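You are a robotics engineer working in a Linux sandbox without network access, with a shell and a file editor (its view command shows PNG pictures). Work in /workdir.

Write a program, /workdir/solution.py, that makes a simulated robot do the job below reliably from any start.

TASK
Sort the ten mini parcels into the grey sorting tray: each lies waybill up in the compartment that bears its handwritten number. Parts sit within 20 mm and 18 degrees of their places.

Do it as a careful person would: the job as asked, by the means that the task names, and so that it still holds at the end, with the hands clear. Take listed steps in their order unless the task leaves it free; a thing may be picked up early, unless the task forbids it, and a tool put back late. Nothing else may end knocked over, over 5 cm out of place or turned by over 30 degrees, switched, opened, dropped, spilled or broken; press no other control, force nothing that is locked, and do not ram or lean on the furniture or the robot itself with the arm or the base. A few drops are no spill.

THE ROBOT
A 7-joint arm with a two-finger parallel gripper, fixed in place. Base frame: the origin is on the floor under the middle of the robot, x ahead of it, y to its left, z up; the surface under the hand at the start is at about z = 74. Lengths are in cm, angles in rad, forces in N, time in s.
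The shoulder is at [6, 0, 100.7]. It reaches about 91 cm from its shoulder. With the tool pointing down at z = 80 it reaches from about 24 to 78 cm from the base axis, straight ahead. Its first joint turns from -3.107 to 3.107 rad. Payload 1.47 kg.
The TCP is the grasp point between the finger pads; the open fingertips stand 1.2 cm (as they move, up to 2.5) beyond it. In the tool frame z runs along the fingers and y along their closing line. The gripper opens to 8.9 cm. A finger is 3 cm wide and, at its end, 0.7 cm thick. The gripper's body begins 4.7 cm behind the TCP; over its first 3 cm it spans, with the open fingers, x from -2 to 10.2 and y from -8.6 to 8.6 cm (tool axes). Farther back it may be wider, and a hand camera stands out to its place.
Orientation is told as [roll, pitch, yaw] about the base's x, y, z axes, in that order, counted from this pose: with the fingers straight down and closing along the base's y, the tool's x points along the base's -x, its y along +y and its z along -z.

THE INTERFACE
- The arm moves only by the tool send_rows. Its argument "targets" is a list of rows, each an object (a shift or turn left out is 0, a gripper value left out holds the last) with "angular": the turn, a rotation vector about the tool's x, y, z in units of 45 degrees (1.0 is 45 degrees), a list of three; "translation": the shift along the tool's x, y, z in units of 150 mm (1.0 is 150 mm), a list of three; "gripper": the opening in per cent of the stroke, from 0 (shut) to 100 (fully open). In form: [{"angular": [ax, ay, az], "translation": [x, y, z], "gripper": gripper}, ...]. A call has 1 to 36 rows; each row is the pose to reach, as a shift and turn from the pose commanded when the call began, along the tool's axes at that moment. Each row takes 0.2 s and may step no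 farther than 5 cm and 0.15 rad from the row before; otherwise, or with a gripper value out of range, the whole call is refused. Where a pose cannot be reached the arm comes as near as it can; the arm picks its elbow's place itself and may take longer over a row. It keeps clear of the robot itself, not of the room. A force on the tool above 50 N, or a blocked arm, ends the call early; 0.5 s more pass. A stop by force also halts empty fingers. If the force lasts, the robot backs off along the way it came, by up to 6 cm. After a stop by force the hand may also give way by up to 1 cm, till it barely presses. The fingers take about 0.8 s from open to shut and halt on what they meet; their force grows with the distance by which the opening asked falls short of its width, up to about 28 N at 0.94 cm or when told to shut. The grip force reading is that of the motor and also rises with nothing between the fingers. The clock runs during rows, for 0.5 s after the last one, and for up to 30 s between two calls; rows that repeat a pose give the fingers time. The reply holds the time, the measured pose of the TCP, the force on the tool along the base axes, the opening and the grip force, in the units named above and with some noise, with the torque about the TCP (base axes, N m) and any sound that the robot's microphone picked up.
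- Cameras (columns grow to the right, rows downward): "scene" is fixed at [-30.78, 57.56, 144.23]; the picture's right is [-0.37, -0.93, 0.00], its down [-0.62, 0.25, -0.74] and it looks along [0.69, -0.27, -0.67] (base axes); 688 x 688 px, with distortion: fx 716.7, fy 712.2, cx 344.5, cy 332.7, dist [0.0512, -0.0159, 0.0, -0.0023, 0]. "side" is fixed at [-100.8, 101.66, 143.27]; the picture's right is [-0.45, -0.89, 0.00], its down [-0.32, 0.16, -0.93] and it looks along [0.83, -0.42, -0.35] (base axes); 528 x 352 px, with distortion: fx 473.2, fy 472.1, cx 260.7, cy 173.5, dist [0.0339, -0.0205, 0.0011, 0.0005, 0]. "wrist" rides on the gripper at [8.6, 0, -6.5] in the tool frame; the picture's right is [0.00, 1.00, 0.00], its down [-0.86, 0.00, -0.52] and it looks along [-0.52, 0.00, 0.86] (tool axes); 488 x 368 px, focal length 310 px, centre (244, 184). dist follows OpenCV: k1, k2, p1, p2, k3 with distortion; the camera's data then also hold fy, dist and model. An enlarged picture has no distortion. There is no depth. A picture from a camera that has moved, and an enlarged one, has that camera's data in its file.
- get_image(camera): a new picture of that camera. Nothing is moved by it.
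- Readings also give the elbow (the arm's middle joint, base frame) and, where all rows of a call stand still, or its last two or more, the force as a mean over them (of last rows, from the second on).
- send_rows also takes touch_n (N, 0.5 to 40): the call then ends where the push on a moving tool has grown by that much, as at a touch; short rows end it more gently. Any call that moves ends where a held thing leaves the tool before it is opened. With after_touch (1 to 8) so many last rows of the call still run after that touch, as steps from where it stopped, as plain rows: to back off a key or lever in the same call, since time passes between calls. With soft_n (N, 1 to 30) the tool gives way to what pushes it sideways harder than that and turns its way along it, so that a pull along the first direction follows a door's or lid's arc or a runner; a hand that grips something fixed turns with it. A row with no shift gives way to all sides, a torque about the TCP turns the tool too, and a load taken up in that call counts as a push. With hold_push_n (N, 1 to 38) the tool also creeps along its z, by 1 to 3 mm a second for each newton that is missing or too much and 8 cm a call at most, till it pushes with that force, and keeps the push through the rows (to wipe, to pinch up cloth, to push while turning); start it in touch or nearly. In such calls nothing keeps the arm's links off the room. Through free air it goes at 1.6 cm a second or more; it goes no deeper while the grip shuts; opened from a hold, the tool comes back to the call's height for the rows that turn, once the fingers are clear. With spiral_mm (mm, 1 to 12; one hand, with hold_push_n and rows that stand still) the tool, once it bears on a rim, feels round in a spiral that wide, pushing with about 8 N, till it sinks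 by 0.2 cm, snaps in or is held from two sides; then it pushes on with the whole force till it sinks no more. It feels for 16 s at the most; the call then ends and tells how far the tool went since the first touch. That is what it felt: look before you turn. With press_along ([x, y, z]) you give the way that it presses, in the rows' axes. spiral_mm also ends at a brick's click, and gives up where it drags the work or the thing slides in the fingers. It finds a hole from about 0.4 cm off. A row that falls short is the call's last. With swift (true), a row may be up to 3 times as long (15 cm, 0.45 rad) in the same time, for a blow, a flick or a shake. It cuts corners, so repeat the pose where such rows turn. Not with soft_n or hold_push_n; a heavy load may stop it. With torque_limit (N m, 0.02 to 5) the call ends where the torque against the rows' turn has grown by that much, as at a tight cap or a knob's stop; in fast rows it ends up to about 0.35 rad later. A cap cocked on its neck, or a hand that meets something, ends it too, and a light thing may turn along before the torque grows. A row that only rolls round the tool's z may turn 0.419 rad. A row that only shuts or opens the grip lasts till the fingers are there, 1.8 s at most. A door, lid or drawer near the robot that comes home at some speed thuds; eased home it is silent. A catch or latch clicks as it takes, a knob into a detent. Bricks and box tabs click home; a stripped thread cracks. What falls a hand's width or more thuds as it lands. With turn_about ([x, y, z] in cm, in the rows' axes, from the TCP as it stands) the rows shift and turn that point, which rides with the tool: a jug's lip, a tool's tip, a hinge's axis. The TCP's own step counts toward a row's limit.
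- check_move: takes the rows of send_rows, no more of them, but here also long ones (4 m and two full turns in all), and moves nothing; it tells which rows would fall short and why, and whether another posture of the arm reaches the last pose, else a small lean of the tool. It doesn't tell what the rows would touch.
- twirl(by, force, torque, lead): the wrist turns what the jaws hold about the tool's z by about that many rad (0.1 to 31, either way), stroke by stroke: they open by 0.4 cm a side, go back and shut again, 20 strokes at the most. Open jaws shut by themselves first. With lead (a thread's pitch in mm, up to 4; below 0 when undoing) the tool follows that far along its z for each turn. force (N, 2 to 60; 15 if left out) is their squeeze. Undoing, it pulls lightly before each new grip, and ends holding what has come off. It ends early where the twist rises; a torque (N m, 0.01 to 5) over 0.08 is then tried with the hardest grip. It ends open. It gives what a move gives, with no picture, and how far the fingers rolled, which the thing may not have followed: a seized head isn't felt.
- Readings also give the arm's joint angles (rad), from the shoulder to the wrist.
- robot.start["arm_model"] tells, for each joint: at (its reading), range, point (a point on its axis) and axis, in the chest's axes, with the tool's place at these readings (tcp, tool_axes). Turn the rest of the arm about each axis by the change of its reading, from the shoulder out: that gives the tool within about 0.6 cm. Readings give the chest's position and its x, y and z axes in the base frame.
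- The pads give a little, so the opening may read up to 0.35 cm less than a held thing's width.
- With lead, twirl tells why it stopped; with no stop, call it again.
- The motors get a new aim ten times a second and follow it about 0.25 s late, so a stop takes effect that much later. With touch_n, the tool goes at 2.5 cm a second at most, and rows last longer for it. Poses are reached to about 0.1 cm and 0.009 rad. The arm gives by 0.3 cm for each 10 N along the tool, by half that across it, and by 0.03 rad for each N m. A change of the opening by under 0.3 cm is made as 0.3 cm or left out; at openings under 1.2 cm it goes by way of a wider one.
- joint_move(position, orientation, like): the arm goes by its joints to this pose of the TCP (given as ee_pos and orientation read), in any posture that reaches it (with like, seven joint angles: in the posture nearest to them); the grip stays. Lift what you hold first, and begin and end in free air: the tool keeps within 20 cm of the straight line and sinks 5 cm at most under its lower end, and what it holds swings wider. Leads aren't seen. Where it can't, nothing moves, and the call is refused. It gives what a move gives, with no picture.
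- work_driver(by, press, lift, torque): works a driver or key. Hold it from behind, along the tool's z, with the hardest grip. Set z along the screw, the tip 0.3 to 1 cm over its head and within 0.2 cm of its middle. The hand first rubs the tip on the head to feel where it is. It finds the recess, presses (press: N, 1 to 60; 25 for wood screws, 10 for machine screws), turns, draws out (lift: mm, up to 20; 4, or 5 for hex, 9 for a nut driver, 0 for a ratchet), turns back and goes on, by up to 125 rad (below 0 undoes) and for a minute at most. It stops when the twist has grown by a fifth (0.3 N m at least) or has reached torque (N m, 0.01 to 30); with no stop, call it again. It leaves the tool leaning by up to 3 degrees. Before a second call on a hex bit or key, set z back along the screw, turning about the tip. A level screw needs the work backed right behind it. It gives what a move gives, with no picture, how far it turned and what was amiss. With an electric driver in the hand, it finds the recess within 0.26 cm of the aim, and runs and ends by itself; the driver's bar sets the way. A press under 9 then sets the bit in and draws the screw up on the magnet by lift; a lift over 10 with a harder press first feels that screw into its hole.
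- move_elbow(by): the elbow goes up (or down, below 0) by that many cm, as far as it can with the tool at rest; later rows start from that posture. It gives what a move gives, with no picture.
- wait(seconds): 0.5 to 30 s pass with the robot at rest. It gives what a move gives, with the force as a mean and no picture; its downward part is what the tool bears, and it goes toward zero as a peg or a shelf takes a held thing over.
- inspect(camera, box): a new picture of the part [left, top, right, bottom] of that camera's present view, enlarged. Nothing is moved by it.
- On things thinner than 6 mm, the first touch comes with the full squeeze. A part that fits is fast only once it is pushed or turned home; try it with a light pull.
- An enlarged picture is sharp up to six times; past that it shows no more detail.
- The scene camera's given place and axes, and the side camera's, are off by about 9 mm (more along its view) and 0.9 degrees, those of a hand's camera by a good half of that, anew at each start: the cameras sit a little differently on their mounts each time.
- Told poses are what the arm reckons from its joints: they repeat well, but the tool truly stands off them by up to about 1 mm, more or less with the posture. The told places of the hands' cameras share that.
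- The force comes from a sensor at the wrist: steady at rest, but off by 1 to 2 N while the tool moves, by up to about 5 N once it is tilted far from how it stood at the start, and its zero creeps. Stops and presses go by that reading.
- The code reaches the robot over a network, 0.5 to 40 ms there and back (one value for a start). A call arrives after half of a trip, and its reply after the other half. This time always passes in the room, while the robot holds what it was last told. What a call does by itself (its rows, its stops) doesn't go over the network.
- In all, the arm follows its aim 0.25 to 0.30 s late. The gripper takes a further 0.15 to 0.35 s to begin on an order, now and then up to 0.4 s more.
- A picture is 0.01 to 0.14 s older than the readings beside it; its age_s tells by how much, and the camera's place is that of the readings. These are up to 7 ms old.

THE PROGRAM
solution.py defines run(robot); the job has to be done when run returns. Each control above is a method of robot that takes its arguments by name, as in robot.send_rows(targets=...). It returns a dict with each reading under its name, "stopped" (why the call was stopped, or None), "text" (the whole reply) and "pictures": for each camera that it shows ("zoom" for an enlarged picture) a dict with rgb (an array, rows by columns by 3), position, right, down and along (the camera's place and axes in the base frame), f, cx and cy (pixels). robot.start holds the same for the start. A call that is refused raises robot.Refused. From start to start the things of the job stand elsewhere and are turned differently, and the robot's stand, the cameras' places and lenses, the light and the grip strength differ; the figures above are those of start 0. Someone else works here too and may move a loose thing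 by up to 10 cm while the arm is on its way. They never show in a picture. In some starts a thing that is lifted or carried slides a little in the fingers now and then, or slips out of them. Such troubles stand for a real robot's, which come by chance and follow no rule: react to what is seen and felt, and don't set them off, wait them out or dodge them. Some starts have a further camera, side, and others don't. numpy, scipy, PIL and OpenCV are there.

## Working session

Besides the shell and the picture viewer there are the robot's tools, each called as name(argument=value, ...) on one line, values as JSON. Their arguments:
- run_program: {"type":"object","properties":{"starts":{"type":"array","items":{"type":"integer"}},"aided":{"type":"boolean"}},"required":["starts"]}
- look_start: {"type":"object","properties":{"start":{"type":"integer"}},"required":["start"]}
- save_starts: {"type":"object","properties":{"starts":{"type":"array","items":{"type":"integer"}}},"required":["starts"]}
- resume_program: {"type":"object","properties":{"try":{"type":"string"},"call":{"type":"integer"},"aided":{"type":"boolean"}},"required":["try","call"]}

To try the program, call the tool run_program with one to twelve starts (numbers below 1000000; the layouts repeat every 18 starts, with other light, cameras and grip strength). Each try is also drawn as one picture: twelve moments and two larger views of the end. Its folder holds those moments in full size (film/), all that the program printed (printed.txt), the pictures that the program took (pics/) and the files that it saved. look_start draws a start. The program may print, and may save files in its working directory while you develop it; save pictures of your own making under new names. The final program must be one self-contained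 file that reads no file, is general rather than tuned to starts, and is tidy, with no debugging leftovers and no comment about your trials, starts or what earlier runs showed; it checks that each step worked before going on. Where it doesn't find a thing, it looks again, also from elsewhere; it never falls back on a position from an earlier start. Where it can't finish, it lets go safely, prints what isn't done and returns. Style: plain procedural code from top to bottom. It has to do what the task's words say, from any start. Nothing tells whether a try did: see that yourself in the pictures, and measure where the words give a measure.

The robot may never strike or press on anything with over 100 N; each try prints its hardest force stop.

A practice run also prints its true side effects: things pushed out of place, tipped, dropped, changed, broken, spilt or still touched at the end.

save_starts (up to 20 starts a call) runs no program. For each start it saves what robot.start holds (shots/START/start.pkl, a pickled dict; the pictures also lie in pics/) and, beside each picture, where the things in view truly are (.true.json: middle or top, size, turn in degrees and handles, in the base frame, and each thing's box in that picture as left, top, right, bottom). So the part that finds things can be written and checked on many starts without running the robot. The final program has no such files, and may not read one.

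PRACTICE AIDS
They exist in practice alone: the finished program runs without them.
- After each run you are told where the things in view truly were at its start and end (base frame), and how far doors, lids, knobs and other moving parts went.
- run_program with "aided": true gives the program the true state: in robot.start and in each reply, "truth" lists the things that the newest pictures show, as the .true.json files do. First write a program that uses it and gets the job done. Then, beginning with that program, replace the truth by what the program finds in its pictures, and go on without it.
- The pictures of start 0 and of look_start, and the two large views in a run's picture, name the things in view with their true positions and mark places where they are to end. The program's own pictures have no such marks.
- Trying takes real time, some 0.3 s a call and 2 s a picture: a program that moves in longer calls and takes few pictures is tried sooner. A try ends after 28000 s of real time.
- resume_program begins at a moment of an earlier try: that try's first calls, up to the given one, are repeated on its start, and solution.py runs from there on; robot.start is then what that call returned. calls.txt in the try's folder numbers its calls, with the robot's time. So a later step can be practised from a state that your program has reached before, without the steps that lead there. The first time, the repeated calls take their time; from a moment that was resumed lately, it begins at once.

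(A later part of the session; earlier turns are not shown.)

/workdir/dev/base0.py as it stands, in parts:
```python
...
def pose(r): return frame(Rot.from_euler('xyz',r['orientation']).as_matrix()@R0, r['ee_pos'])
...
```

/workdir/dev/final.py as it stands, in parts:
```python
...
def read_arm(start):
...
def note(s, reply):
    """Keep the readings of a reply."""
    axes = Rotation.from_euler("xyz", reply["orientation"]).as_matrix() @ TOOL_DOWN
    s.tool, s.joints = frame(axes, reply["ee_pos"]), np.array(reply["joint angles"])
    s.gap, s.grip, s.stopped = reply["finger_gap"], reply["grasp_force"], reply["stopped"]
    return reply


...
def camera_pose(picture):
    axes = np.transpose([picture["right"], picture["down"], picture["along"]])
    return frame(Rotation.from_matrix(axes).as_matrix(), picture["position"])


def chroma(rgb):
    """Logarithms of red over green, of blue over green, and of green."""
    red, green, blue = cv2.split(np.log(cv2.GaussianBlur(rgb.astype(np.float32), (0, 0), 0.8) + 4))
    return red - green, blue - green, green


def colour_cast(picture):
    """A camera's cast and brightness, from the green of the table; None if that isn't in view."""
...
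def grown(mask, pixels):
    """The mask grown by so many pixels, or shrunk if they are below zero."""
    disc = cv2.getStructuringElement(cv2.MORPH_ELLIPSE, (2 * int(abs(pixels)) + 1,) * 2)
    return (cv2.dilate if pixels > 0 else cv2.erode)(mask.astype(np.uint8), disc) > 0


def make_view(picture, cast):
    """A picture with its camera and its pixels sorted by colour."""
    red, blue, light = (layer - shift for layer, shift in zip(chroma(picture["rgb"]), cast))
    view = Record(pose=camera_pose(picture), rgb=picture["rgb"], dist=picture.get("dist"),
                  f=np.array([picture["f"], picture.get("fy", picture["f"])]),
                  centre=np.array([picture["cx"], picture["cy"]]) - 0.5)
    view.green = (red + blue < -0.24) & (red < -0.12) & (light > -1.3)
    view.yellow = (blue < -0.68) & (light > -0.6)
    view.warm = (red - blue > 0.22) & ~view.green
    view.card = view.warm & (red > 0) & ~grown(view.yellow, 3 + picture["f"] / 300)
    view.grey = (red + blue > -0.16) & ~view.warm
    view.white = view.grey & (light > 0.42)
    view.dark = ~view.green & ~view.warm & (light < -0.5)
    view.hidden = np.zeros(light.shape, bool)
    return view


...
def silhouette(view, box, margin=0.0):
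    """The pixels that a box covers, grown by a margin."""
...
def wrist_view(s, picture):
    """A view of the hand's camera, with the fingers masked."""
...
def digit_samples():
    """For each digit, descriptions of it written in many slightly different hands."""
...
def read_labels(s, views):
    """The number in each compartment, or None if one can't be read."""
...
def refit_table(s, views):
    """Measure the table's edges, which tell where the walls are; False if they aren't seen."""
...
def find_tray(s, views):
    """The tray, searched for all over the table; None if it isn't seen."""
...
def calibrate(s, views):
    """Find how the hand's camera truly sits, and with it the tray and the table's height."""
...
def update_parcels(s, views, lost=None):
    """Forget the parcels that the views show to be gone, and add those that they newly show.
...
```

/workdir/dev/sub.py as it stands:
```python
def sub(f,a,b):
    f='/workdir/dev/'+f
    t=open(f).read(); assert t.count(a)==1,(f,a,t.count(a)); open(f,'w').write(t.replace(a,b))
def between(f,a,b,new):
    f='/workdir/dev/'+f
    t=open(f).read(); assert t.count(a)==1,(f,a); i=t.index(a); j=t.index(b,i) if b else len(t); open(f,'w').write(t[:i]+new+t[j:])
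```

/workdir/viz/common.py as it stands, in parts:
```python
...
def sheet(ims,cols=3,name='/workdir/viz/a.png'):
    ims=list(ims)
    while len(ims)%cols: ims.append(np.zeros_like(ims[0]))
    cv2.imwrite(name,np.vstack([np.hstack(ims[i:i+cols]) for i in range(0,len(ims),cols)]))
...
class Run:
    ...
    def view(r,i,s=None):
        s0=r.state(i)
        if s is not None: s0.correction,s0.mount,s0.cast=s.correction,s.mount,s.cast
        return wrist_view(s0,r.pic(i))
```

run_program(starts=[18,19,20,21,22,23])

```text
start 18: the program ran to its end; ended at 851 s after 592 calls; force stops 0; side effects: none; picture: runs/022_start18/film.png
truly, at the start (base frame, cm): 
truly, at the end (base frame, cm): sorting tray middle [47.7, 26.9, 74.9], turned -43.0 degrees; mini parcel middle [33.4, 32.6, 76.4], turned -44.0 degrees; mini parcel middle [53.9, 12.5, 76.2], turned -43.0 degrees; mini parcel middle [52.1, 31.4, 76.7], turned -44.0 degrees; mini parcel middle [43.8, 22.7, 76.5], turned 136.0 degrees; mini parcel middle [62.1, 21.0, 76.1], turned -43.0 degrees; mini parcel middle [41.6, 41.2, 76.3], turned 136.0 degrees; mini parcel middle [46.9, 36.3, 76.6], turned 136.0 degrees; mini parcel middle [38.5, 27.6, 76.8], turned -44.0 degrees; mini parcel middle [57.2, 26.4, 76.4], turned -44.0 degrees; mini parcel middle [48.6, 17.4, 76.1], turned 137.0 degrees
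Trying again: a parcel slipped out of the fingers.
All ten parcels lie waybill up in their compartments.

start 19: the program ran to its end; ended at 873 s after 639 calls; force stops 0; side effects: none; picture: runs/022_start19/film.png
truly, at the start (base frame, cm): 
truly, at the end (base frame, cm): sorting tray middle [33.8, 33.7, 74.9], turned -40.0 degrees; mini parcel middle [18.7, 38.4, 76.4], turned -40.0 degrees; mini parcel middle [40.9, 19.8, 76.2], turned -40.0 degrees; mini parcel middle [37.6, 38.4, 76.7], turned 140.0 degrees; mini parcel middle [30.1, 29.3, 76.5], turned -40.0 degrees; mini parcel middle [48.6, 28.9, 76.1], turned 140.0 degrees; mini parcel middle [26.5, 47.6, 76.3], turned -41.0 degrees; mini parcel middle [32.1, 42.9, 76.6], turned -40.0 degrees; mini parcel middle [24.5, 33.9, 76.8], turned -40.0 degrees; mini parcel middle [43.2, 33.9, 76.4], turned 139.0 degrees; mini parcel middle [35.8, 24.8, 76.1], turned -40.0 degrees
Trying again: a parcel was not where the fingers went for it.
Trying again: a parcel slipped out of the fingers.
Trying again: a parcel slipped out of the fingers.
Trying again: a parcel slipped out of the fingers.
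Trying again: a parcel slipped out of the fingers.
All ten parcels lie waybill up in their compartments.

start 20: the program ran to its end; ended at 1770 s after 1256 calls; force stops 0; side effects: none; picture: runs/022_start20/film.png
truly, at the start (base frame, cm): 
truly, at the end (base frame, cm): sorting tray middle [45.4, 9.4, 74.9], turned 3.0 degrees; mini parcel middle [31.1, 2.2, 76.4], turned -177.0 degrees; mini parcel middle [59.7, 3.6, 76.2], turned 2.0 degrees; mini parcel middle [45.1, 15.5, 76.7], turned 2.0 degrees; mini parcel middle [45.4, 3.5, 76.5], turned -177.0 degrees; mini parcel middle [59.7, 16.1, 76.1], turned 1.0 degrees; mini parcel middle [30.6, 14.2, 76.3], turned 3.0 degrees; mini parcel middle [38.0, 14.7, 76.6], turned -178.0 degrees; mini parcel middle [38.2, 2.1, 76.8], turned 180.0 degrees; mini parcel middle [52.4, 15.2, 76.4], turned -177.0 degrees; mini parcel middle [52.8, 3.5, 76.1], turned 3.0 degrees
Trying again: a parcel could not be put where it was meant to go.
Trying again: a parcel has too little room round it.
Trying again: a parcel slipped out of the fingers.
Trying again: a parcel was not where the fingers went for it.
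Trying again: the tray has moved.
Trying again: the tray has moved.
Trying again: a waybill could not be read.
Trying again: a parcel has too little room round it.
Trying again: a waybill could not be read.
Trying again: a parcel can't be taken where it lies.
Trying again: a parcel slipped out of the fingers.
Trying again: a parcel was not where the fingers went for it.
Trying again: a parcel is no longer where it was.
Trying again: a parcel was not where the fingers went for it.
Trying again: a waybill could not be read.
Trying again: a waybill could not be read.
Trying again: a waybill could not be read.
Trying again: a parcel can't be taken where it lies.
Trying again: a parcel could not be put where it was meant to go.
Trying again: a parcel has too little room round it.
All ten parcels lie waybill up in their compartments.

start 21: the program ran to its end; ended at 752 s after 527 calls; force stops 0; side effects: none; picture: runs/022_start21/film.png
truly, at the start (base frame, cm): 
truly, at the end (base frame, cm): sorting tray middle [48.9, 27.8, 74.9], turned -51.0 degrees; mini parcel middle [35.1, 35.3, 76.4], turned -50.0 degrees; mini parcel middle [53.6, 13.0, 76.2], turned 129.0 degrees; mini parcel middle [53.7, 31.7, 76.7], turned 129.0 degrees; mini parcel middle [44.6, 24.3, 76.5], turned -51.0 degrees; mini parcel middle [62.4, 20.3, 76.1], turned -51.0 degrees; mini parcel middle [44.5, 42.7, 76.3], turned -52.0 degrees; mini parcel middle [49.0, 37.3, 76.6], turned 129.0 degrees; mini parcel middle [40.0, 29.9, 76.8], turned -51.0 degrees; mini parcel middle [58.3, 26.2, 76.4], turned 128.0 degrees; mini parcel middle [49.0, 18.6, 76.1], turned 130.0 degrees
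All ten parcels lie waybill up in their compartments.

start 22: the program ran to its end; ended at 838 s after 618 calls; force stops 0; side effects: none; picture: runs/022_start22/film.png
truly, at the start (base frame, cm): 
truly, at the end (base frame, cm): sorting tray middle [44.8, -2.9, 74.9], turned -85.0 degrees; mini parcel middle [37.5, 10.8, 76.4], turned -84.0 degrees; mini parcel middle [40.1, -17.9, 76.2], turned -85.0 degrees; mini parcel middle [51.1, -2.3, 76.7], turned -85.0 degrees; mini parcel middle [39.3, -3.5, 76.5], turned 95.0 degrees; mini parcel middle [52.0, -16.7, 76.1], turned -85.0 degrees; mini parcel middle [49.8, 11.9, 76.3], turned -86.0 degrees; mini parcel middle [50.2, 4.8, 76.6], turned 95.0 degrees; mini parcel middle [38.4, 3.8, 76.8], turned -84.0 degrees; mini parcel middle [51.6, -9.6, 76.4], turned -85.0 degrees; mini parcel middle [39.8, -10.7, 76.1], turned 95.0 degrees
Trying again: a parcel was not where the fingers went for it.
Trying again: the tray has moved.
All ten parcels lie waybill up in their compartments.

start 23: the program ran to its end; ended at 924 s after 673 calls; force stops 0; side effects: none; picture: runs/022_start23/film.png
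truly, at the start (base frame, cm): 
truly, at the end (base frame, cm): sorting tray middle [46.4, 31.1, 74.9], turned -44.0 degrees; mini parcel middle [31.9, 37.0, 76.4], turned -44.0 degrees; mini parcel middle [52.7, 16.9, 76.2], turned 136.0 degrees; mini parcel middle [50.8, 35.5, 76.7], turned -45.0 degrees; mini parcel middle [42.5, 27.1, 76.5], turned 136.0 degrees; mini parcel middle [60.7, 25.2, 76.1], turned -44.0 degrees; mini parcel middle [40.3, 45.4, 76.3], turned 135.0 degrees; mini parcel middle [45.5, 40.4, 76.6], turned 136.0 degrees; mini parcel middle [37.1, 31.9, 76.8], turned 136.0 degrees; mini parcel middle [55.8, 30.5, 76.4], turned 135.0 degrees; mini parcel middle [47.5, 21.9, 76.1], turned 136.0 degrees
Trying again: a parcel was not where the fingers went for it.
Trying again: a parcel has too little room round it.
Trying again: a parcel slipped out of the fingers.
Trying again: a parcel slipped out of the fingers.
Trying again: a parcel slipped out of the fingers.
Trying again: a parcel slipped out of the fingers.
All ten parcels lie waybill up in their compartments.
```

```bash
cd /workdir; ls runs/022_start20; ls runs/022_start20/pics | wc -l; head -c 1500 runs/022_start20/calls.txt; grep -n -i -E "stop|left the" runs/022_start20/calls.txt | head -5
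```

```text
calls.txt
film
film.png
pics
printed.txt
solution.py
844
1 4.4 s joint_move
2 5.4 s wait
3 5.4 s get_image
4 6.6 s joint_move
5 7.6 s wait
6 7.6 s get_image
7 9.0 s joint_move
8 11.4 s joint_move
9 12.6 s joint_move
10 13.6 s wait
11 13.6 s get_image
12 15.9 s joint_move
13 16.9 s wait
14 16.9 s get_image
15 18.1 s joint_move
16 19.1 s wait
17 19.1 s get_image
18 21.2 s joint_move
19 22.2 s wait
20 22.2 s get_image
21 23.4 s joint_move
22 24.4 s wait
23 24.4 s get_image
24 26.7 s joint_move
25 27.7 s wait
26 27.7 s get_image
27 29.8 s joint_move
28 30.8 s wait
29 30.8 s get_image
30 32.4 s joint_move
31 33.4 s wait
32 33.4 s get_image
33 34.9 s joint_move
34 35.9 s wait
35 35.9 s get_image
36 37.1 s joint_move
37 38.1 s wait
38 38.1 s get_image
39 39.7 s joint_move
40 40.7 s wait
41 40.7 s get_image
42 42.0 s joint_move
43 43.0 s wait
44 43.0 s get_image
45 44.9 s joint_move
46 45.9 s wait
47 45.9 s get_image
48 50.6 s joint_move
49 51.6 s wait
50 51.6 s get_image
51 56.9 s joint_move
52 56.9 s get_image
53 58.0 s joint_move
54 60.3 s joint_move
55 61.6 s joint_move
56 61.6 s get_image
57 63.8 s joint_move
58 63.8 s get_image
59 64.0 s inspect
60 66.3 s send_rows
61 68.0 s joint_move
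62 70.6 s joint_move
63 71.6 s joint_move
64 71.6 s get_image
65 72.5 s send_rows
66 75.5 s send_rows
67 75.5 s get_image
68 76.9 s send_rows
69 78.0 s send_rows
70 79.1 s send_rows
71 83.3 s send_rows
72 83.3 s get_image
73 84.0 s send_rows
74 86.0 s send_rows
75 88.1 s send_rows
76 89.3 s send_rows
77 91.2 s send_rows
78 91.2 s get_image
79 95.5 s jo
```

View /workdir/runs/022_start20/film.png

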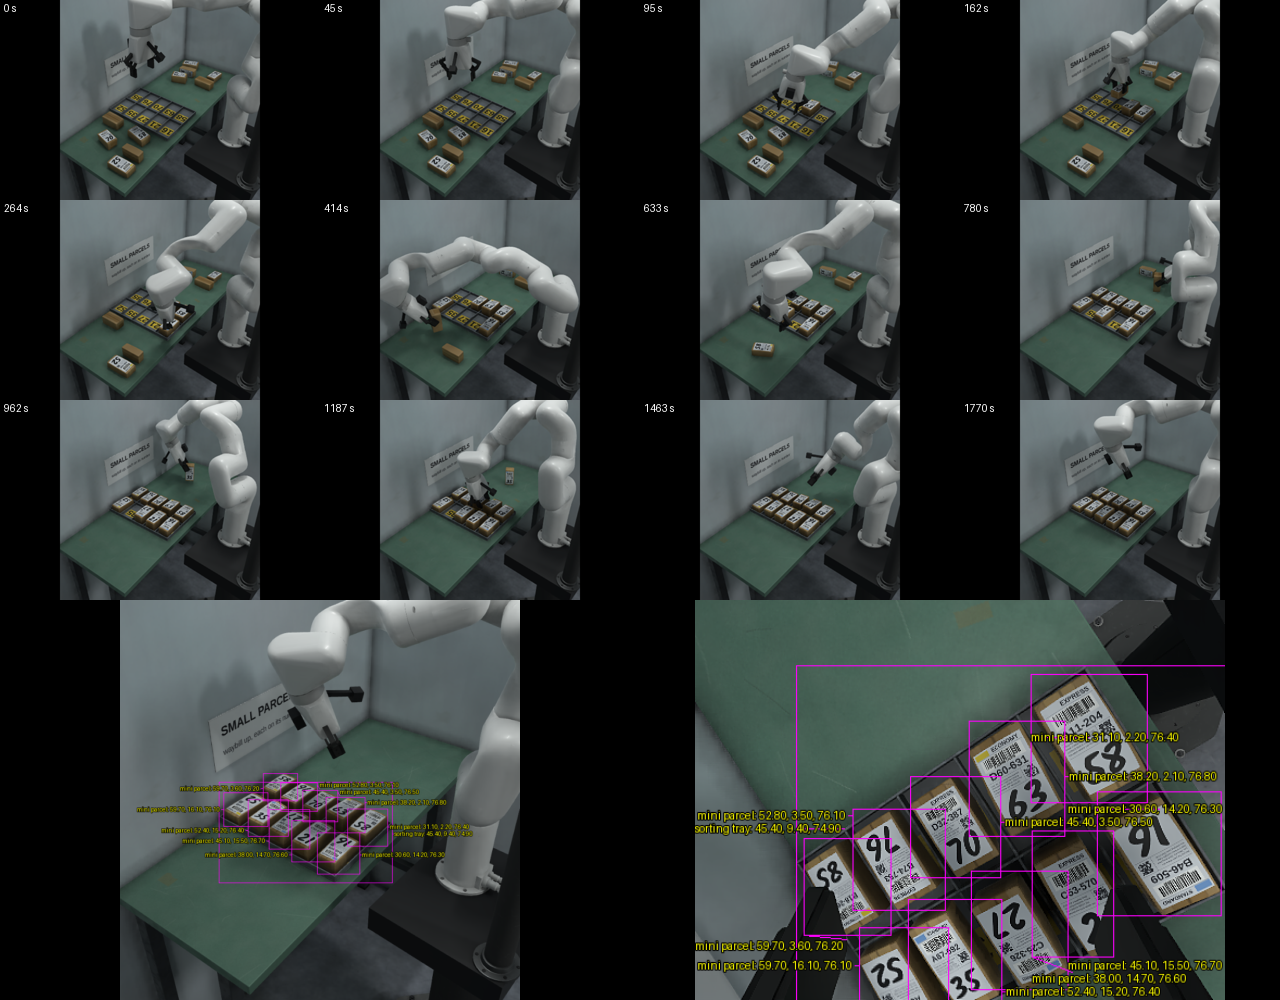

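```bash
cd /workdir && ls runs/022_start20/pics | sort -n | tail -12; cat runs/022_start20/pics/$(ls runs/022_start20/pics | sort -n | grep json | tail -1); cat > viz/contact.py <<'EOF'
import sys,glob,os,cv2,numpy as np,json
d=glob.glob(f'/workdir/runs/{sys.argv[1]}')[0]
calls=[l.split() for l in open(d+'/calls.txt')]
pc=[c for c in calls if c[3] in('get_image','inspect')]
fs=sorted([f for f in glob.glob(d+'/pics/*.png') if not os.path.basename(f).startswith('000')],key=lambda f:int(os.path.basename(f).split('_')[0]))
print(len(pc),len(fs))
lo,hi=map(float,sys.argv[2].split('-')); w=int(sys.argv[3]) if len(sys.argv)>3 else 200
ims=[]
for c,f in zip(pc,fs):
    if lo<=float(c[1])<=hi:
        im=cv2.resize(cv2.imread(f),(w,w*3//4),interpolation=cv2.INTER_AREA); cv2.putText(im,f'c{c[0]} {float(c[1]):.0f}s',(2,12),0,0.42,(0,255,255),1); ims.append(im)
cols=1600//w
while len(ims)%cols: ims.append(ims[0]*0)
cv2.imwrite('/workdir/viz/a.png',np.vstack([np.hstack(ims[i:i+cols]) for i in range(0,len(ims),cols)]))
EOF
python3 viz/contact.py 022_start20 940-1260
```

```text
1313_zoom.json
1313_zoom.png
1315_wrist.json
1315_wrist.png
1317_wrist.json
1317_wrist.png
1319_wrist.json
1319_wrist.png
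1321_wrist.json
1321_wrist.png
1322_zoom.json
1322_zoom.png
{"position": [29.9, 9.22, 98.29], "right": [-0.9997, -0.0114, -0.0232], "down": [-0.0044, 0.9596, -0.2813], "along": [0.0255, -0.2812, -0.9593], "f": 704.3, "cx": 239.5, "cy": 190.8, "age_s": 0.052}419 419
```

View /workdir/viz/a.png

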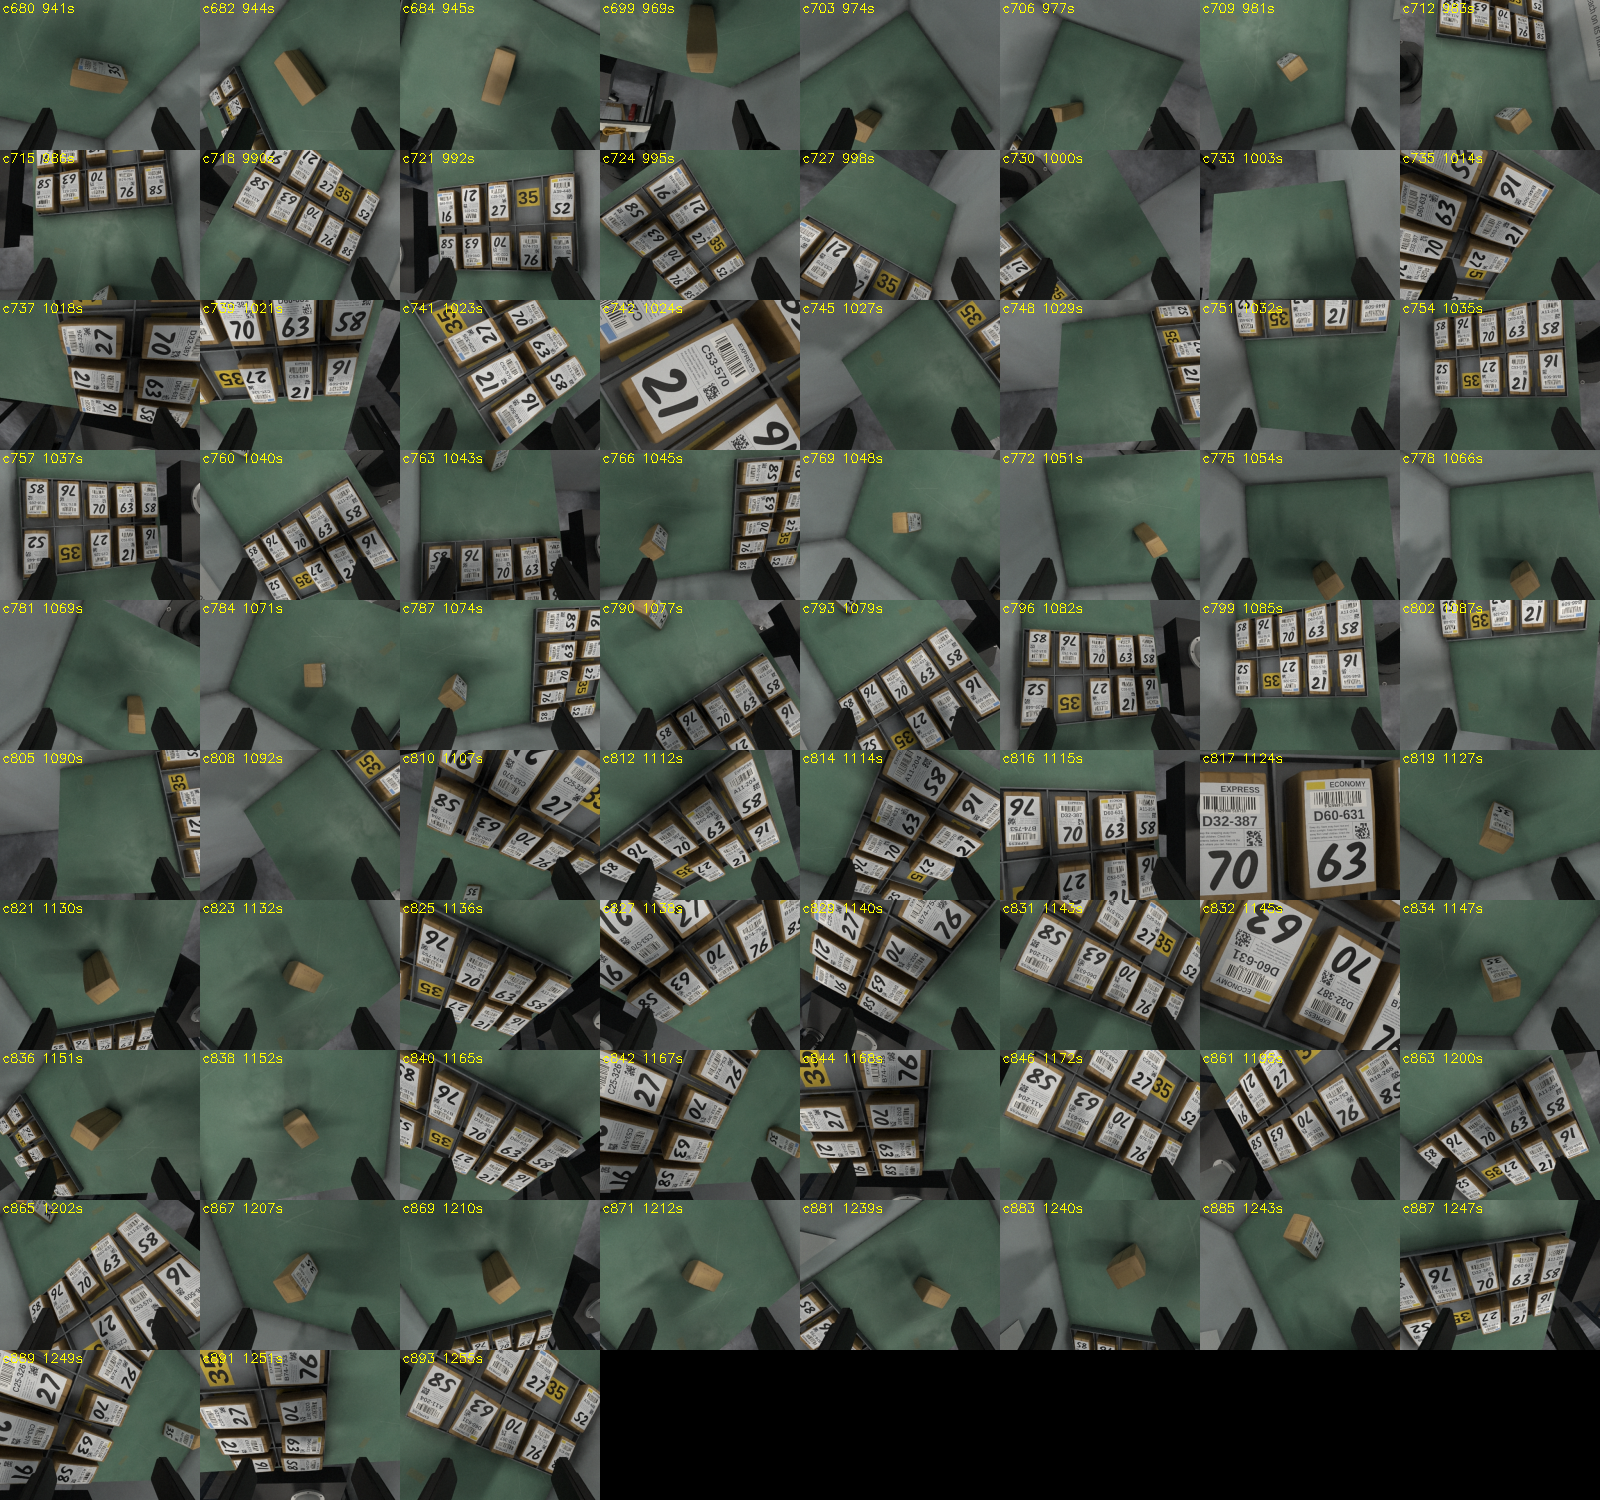

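```bash
cd /workdir && cat > viz/fin.py <<'EOF'
exec(open('/workdir/viz/common.py').read())
def pics_of(run):
    d=glob.glob(f'/workdir/runs/{run}')[0]
    pc=[int(l.split()[0]) for l in open(d+'/calls.txt') if l.split()[3] in('get_image','inspect')]
    fs=sorted([f for f in glob.glob(d+'/pics/*.png') if not os.path.basename(f).startswith('000')],key=lambda f:int(os.path.basename(f).split('_')[0]))
    return dict(zip(pc,fs))
def pic(f): return dict(json.load(open(f[:-4]+'.json')),rgb=cv2.imread(f)[...,::-1].copy())
def cast_of(P): return np.median([c for c in (colour_cast(pic(P[k])) for k in sorted(P)[:14]) if c is not None],0)
EOF
cat > viz/f1.py <<'EOF'
exec(open('/workdir/viz/fin.py').read())
P=pics_of('022_start20'); cast=cast_of(P); print(cast)
ims=[]
for c in (682,718,735,737,739,754):
    v=make_view(pic(P[c]),cast); im=v.rgb[...,::-1].copy(); ims.append(im.copy())
    im[v.yellow]=(255,0,255); im[v.green]=(0,255,0); ims.append(im)
sheet(ims,4)
EOF
python3 viz/f1.py
```

```text
[ 0.04 -0.02  4.47]
```

View /workdir/viz/a.png

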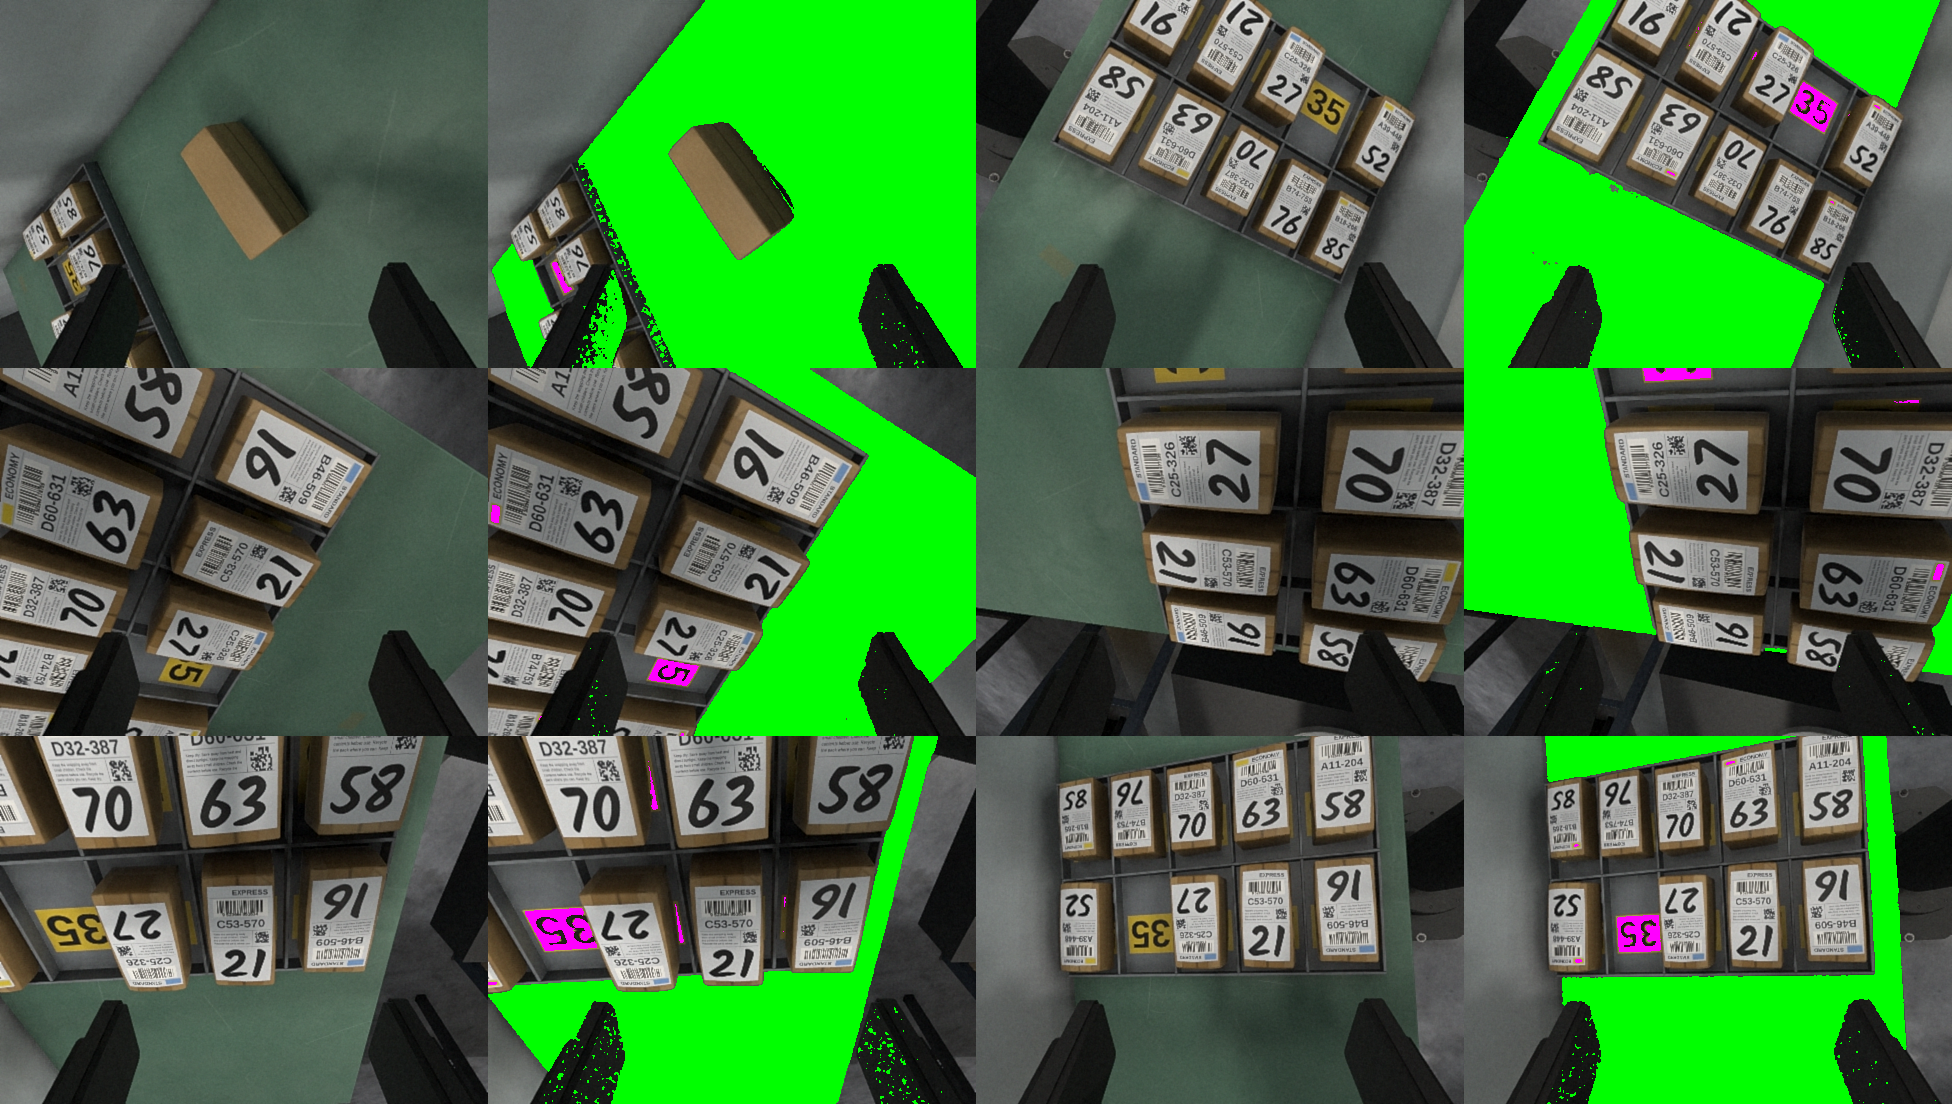

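```bash
cd /workdir && grep -n "\.dark\|\.green" dev/p[1-8]_*.py; ls shots | head -30; cat > viz/f2.py <<'EOF'
exec(open('/workdir/viz/fin.py').read())
for n in range(18,24):
    P=pics_of(f'022_start{n}'); cast=cast_of(P)
    calls=[l.split()[3] for l in open(f'runs/022_start{n}/calls.txt')]
    ks=[k for k in P if calls[k-1]=='get_image' and calls[k-2] in('wait','joint_move') and k<len(calls) and calls[k]!='send_rows']
    C=np.array([np.array(chroma(pic(P[k])['rgb']))-cast[:,None,None] for k in ks],np.float32)
    fing=grown(np.percentile(C[:,2],85,axis=0)<-0.6,-2)
    r,b,l=C[:,0],C[:,1],C[:,2]
    g=(r+b<-0.24)&(r<-0.12)&(l>-1.3)
    core=np.array([grown(x,-8) for x in g])&~grown(fing,10)
    f=g&fing
    print(n,len(ks),cast,'finger px',fing.sum(),'green share %.4f'%(f.sum()/fing.sum()/len(ks)))
    if f.sum(): print('   finger-green light',np.percentile(l[f],[50,90,99,100]),'r+b',np.percentile((r+b)[f],[1,10,50]))
    print('   table light',np.percentile(l[core],[0.01,0.1,1,5,50]),'r+b',np.percentile((r+b)[core],[50,90,99,99.9]), 'finger light',np.percentile(l[:,fing],[50,90,99,99.9]))
EOF
python3 viz/f2.py
```

```text
dev/p4_see.py:35:    view.green = (red + blue < -0.24) & (red < -0.12) & (light > -1.3)
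dev/p4_see.py:37:    view.warm = (red - blue > 0.22) & ~view.green
dev/p4_see.py:41:    view.dark = ~view.green & ~view.warm & (light < -0.5)
dev/p4_see.py:82:        view.hidden |= silhouette(view, finger, 0.85 if s.doubt else 0.15) & view.dark
dev/p4_see.py:103:    tray = ~view.green & silhouette(view, s.table, -0.4)
dev/p4_see.py:104:    return (tray.astype(np.float32) - view.green) * ~(parcel | view.hidden)
dev/p4_see.py:113:    parcel = ndimage.binary_fill_holes(grown(grown(parcel, 2), -2)) & ~view.green
dev/p4_see.py:116:    other = ~parcel & ~view.hidden & (view.green | ~bare)
dev/p4_see.py:122:    return ((~view.warm & ~view.green).astype(np.float32) - view.warm) * ~view.hidden
dev/p6_find.py:24:        marks = (view.green - 0.7 * view.grey) * ~view.hidden
dev/p6_find.py:34:    marks = [(view.green.astype(np.float32) - view.grey) * ~view.hidden for view in views]
dev/p6_find.py:91:    table = grown(view.green & ~view.hidden & silhouette(view, s.tray, -0.4), -2)
dev/p6_find.py:160:        background = silhouette(view, inner) & (mark < 0) & (view.green | view.yellow)
0
1
10
11
12
13
14
15
16
17
2
3
4
5
6
7
8
9
18 54 [-0.01  0.01  4.3 ] finger px 17992 green share 0.0442
   finger-green light [-1.2  -1.05 -0.94 -0.75] r+b [-0.49 -0.38 -0.29]
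   table light [-1.02 -0.88 -0.57 -0.36  0.  ] r+b [-0.42 -0.36 -0.31 -0.28] finger light [-1.27 -0.98 -0.75 -0.62]
19 69 [-0.07  0.06  4.32] finger px 10906 green share 0.0423
   finger-green light [-1.23 -1.11 -1.   -0.81] r+b [-0.49 -0.37 -0.28]
   table light [-1.12 -0.98 -0.7  -0.4   0.02] r+b [-0.41 -0.35 -0.3  -0.27] finger light [-1.35 -1.09 -0.92 -0.82]
20 265 [ 0.04 -0.02  4.47] finger px 11698 green share 0.0269
   finger-green light [-1.21 -1.07 -0.97 -0.85] r+b [-0.51 -0.38 -0.27]
   table light [-0.95 -0.76 -0.45 -0.27  0.06] r+b [-0.42 -0.37 -0.32 -0.28] finger light [-1.22 -0.98 -0.81 -0.69]
21 47 [-0.07  0.11  4.46] finger px 19329 green share 0.0130
   finger-green light [-1.21 -1.11 -1.03 -0.86] r+b [-0.34 -0.29 -0.26]
   table light [-0.93 -0.76 -0.44 -0.26  0.04] r+b [-0.42 -0.37 -0.32 -0.28] finger light [-1.14 -0.91 -0.68 -0.54]
22 67 [-0.03  0.    4.28] finger px 14055 green share 0.0136
   finger-green light [-1.25 -1.1  -1.01 -0.95] r+b [-0.47 -0.35 -0.27]
   table light [-1.05 -0.89 -0.59 -0.37  0.02] r+b [-0.42 -0.36 -0.31 -0.28] finger light [-1.32 -1.05 -0.85 -0.7 ]
23 74 [-0.01  0.03  4.32] finger px 16740 green share 0.0387
   finger-green light [-1.23 -1.11 -1.   -0.81] r+b [-0.44 -0.35 -0.28]
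   table light [-1.08 -0.88 -0.53 -0.3   0.03] r+b [-0.41 -0.36 -0.31 -0.28] finger light [-1.24 -0.99 -0.79 -0.61]
```

save_starts(starts=[18,19,20,21,22,23])

```text
shots/18: start.pkl, 
shots/19: start.pkl, 
shots/20: start.pkl, 
shots/21: start.pkl, 
shots/22: start.pkl, 
shots/23: start.pkl, 
```

```bash
cd /workdir && cat >> viz/fin.py <<'EOF'
def state_of(n,run='022'):
    P=pics_of(f'{run}_start{n}'); f=f'/workdir/viz/st_{run}_{n}.pkl'
    calls=[l.split()[3] for l in open(f'/workdir/runs/{run}_start{n}/calls.txt')]
    if os.path.exists(f): return Record(**pickle.load(open(f,'rb'))),P,calls
    st=pickle.load(open(f'/workdir/shots/{n}/start.pkl','rb'))
    s=Record(arm=read_arm(st),tray=None,parcels=[],correction=np.eye(4),floor=74.,doubt=2.5,setbacks=[],impatient=False,digits=digit_samples())
    note(s,dict(st,stopped=None)); s.mount=np.linalg.inv(s.tool)@camera_pose(st['pictures']['wrist']); s.cast=cast_of(P)
    ps=[pic(P[k]) for k in sorted(P)[:16] if calls[k-2]=='wait']
    refit_table(s,[wrist_view(s,p) for p in ps[:3]]); views=[wrist_view(s,p) for p in ps[3:]]
    s.tray=find_tray(s,views); calibrate(s,views); calibrate(s,views); s.numbers=read_labels(s,views); refit_table(s,views); s.doubt=0; update_parcels(s,views)
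    pickle.dump(vars(s),open(f,'wb')); return s,P,calls
EOF
cat > viz/f3.py <<'EOF'
exec(open('/workdir/viz/fin.py').read())
worst=[]
for n in (18,19,20,21,23):
    s,P,calls=state_of(n)
    ks=[k for k in P if calls[k-1]=='get_image' and calls[k-2] in('wait','joint_move') and k<len(calls) and calls[k]!='send_rows']
    out=[]
    for k in ks:
        p=pic(P[k]); v=wrist_view(s,p); l=chroma(p['rgb'])[2]-s.cast[2]
        area=(v.f[0]/(v.pose[2,3]-s.floor))**2; m=v.green&~v.hidden&silhouette(v,s.tray,-0.4)
        out.append([grown(m&(l>t),-2).sum()/area for t in (-1.3,-0.9,-0.7,-0.5)])
        worst.append((out[-1][0],n,k))
    out=np.array(out); print(n,s.tray.pose[:3,3],len(s.parcels),out.max(0),np.array(ks)[out.argmax(0)])
print(sorted(worst)[-8:])
EOF
python3 viz/f3.py
```

```text
18 [47.71 26.96 75.07] 10 [1.1  0.31 0.   0.  ] [ 54 564   3   3]
19 [33.71 33.73 74.98] 10 [2.68 1.73 0.   0.  ] [400 341 447   3]
20 [45.37  9.2  75.24] 10 [9.11 0.43 0.04 0.  ] [1079  649  649    3]
21 [48.86 27.79 74.88] 10 [0.08 0.03 0.   0.  ] [425 425   5   5]
23 [46.34 31.08 74.99] 10 [0.51 0.18 0.   0.  ] [56 56  3  3]
[(np.float64(1.8942538149449666), 19, 266), (np.float64(2.2285997272707463), 19, 104), (np.float64(2.3097071237956874), 19, 108), (np.float64(2.680207540120808), 19, 400), (np.float64(3.7641281760305785), 20, 682), (np.float64(4.269791114048654), 20, 600), (np.float64(6.02143077107869), 20, 641), (np.float64(9.110132283017377), 20, 1079)]
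```

```bash
cd /workdir && python3 - <<'EOF'
exec(open('/workdir/dev/sub.py').read())
sub('p4_see.py','''    view.yellow = (blue''','''    view.table = view.green & (light > -0.7)      # dark things may just mirror its green
    view.yellow = (blue''')
sub('p4_see.py','''    view.dark = ~view.green & ~view.warm & (light < -0.5)
''','''    view.dark = ~view.warm & (light < np.where(view.green, -0.85, -0.5))
''')
sub('p6_find.py','grown(view.green & ~view.hidden & silhouette(view, s.tray, -0.4), -2)','grown(view.table & ~view.hidden & silhouette(view, s.tray, -0.4), -2)')
sub('p6_find.py','(mark < 0) & (view.green | view.yellow)','(mark < 0) & (view.table | view.yellow)')
EOF
cat dev/p[1-8]_*.py > dev/final.py
cat > viz/f4.py <<'EOF'
exec(open('/workdir/viz/fin.py').read())
src=open('/workdir/dev/p4_see.py').read()
T={18:(47.7,26.9),19:(33.8,33.7),20:(45.4,9.4),21:(48.9,27.8),23:(46.4,31.1)}
for th in sys.argv[1:]:
    exec(src.replace('(light > -1.3)',f'(light > {th})'))
    for n in T:
        s,P,calls=state_of(n)
        s.mount=s.mount@np.linalg.inv(s.correction); s.correction=np.eye(4); s.floor=74.; s.doubt=2.5; s.tray.pose[2,3]=74.95
        views=[wrist_view(s,pic(P[k])) for k in sorted(P)[3:16] if calls[k-2]=='wait']
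        calibrate(s,views); calibrate(s,views)
        print(th,n,s.tray.pose[:3,3]-[*T[n],74.95],s.tray.size,flush=True)
EOF
(python3 viz/f4.py -1.3 -1.1 > /tmp/a.txt &  python3 viz/f4.py -1.0 -0.9 > /tmp/b.txt; wait; cat /tmp/a.txt /tmp/b.txt); python3 viz/contact.py 022_start20 1260-1780
```

```text
-1.3 18 [0.01 0.06 0.12] [36.31 24.13  1.9 ]
-1.3 19 [-0.09  0.03  0.03] [36.36 24.18  1.9 ]
-1.3 20 [-0.03 -0.2   0.29] [36.29 24.06  1.9 ]
-1.3 21 [-0.04 -0.01 -0.07] [36.33 24.13  1.9 ]
-1.3 23 [-0.06 -0.02  0.04] [36.37 24.18  1.9 ]
-1.1 18 [0.01 0.06 0.11] [36.3  24.13  1.9 ]
-1.1 19 [-0.09  0.03  0.03] [36.34 24.17  1.9 ]
-1.1 20 [-0.03 -0.2   0.29] [36.29 24.06  1.9 ]
-1.1 21 [-0.04 -0.01 -0.07] [36.33 24.13  1.9 ]
-1.1 23 [-0.06 -0.02  0.04] [36.35 24.17  1.9 ]
-1.0 18 [0.01 0.07 0.11] [36.29 24.12  1.9 ]
-1.0 19 [-0.1   0.04  0.03] [36.34 24.16  1.9 ]
-1.0 20 [-0.03 -0.18  0.26] [36.29 24.06  1.9 ]
-1.0 21 [-0.04 -0.01 -0.07] [36.33 24.13  1.9 ]
-1.0 23 [-0.07 -0.01  0.03] [36.33 24.16  1.9 ]
-0.9 18 [0.   0.07 0.11] [36.29 24.12  1.9 ]
-0.9 19 [-0.1   0.03  0.03] [36.34 24.16  1.9 ]
-0.9 20 [-0.03 -0.17  0.23] [36.29 24.06  1.9 ]
-0.9 21 [-0.04 -0.01 -0.07] [36.33 24.14  1.9 ]
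-0.9 23 [-0.07 -0.01  0.03] [36.33 24.15  1.9 ]
419 419
```

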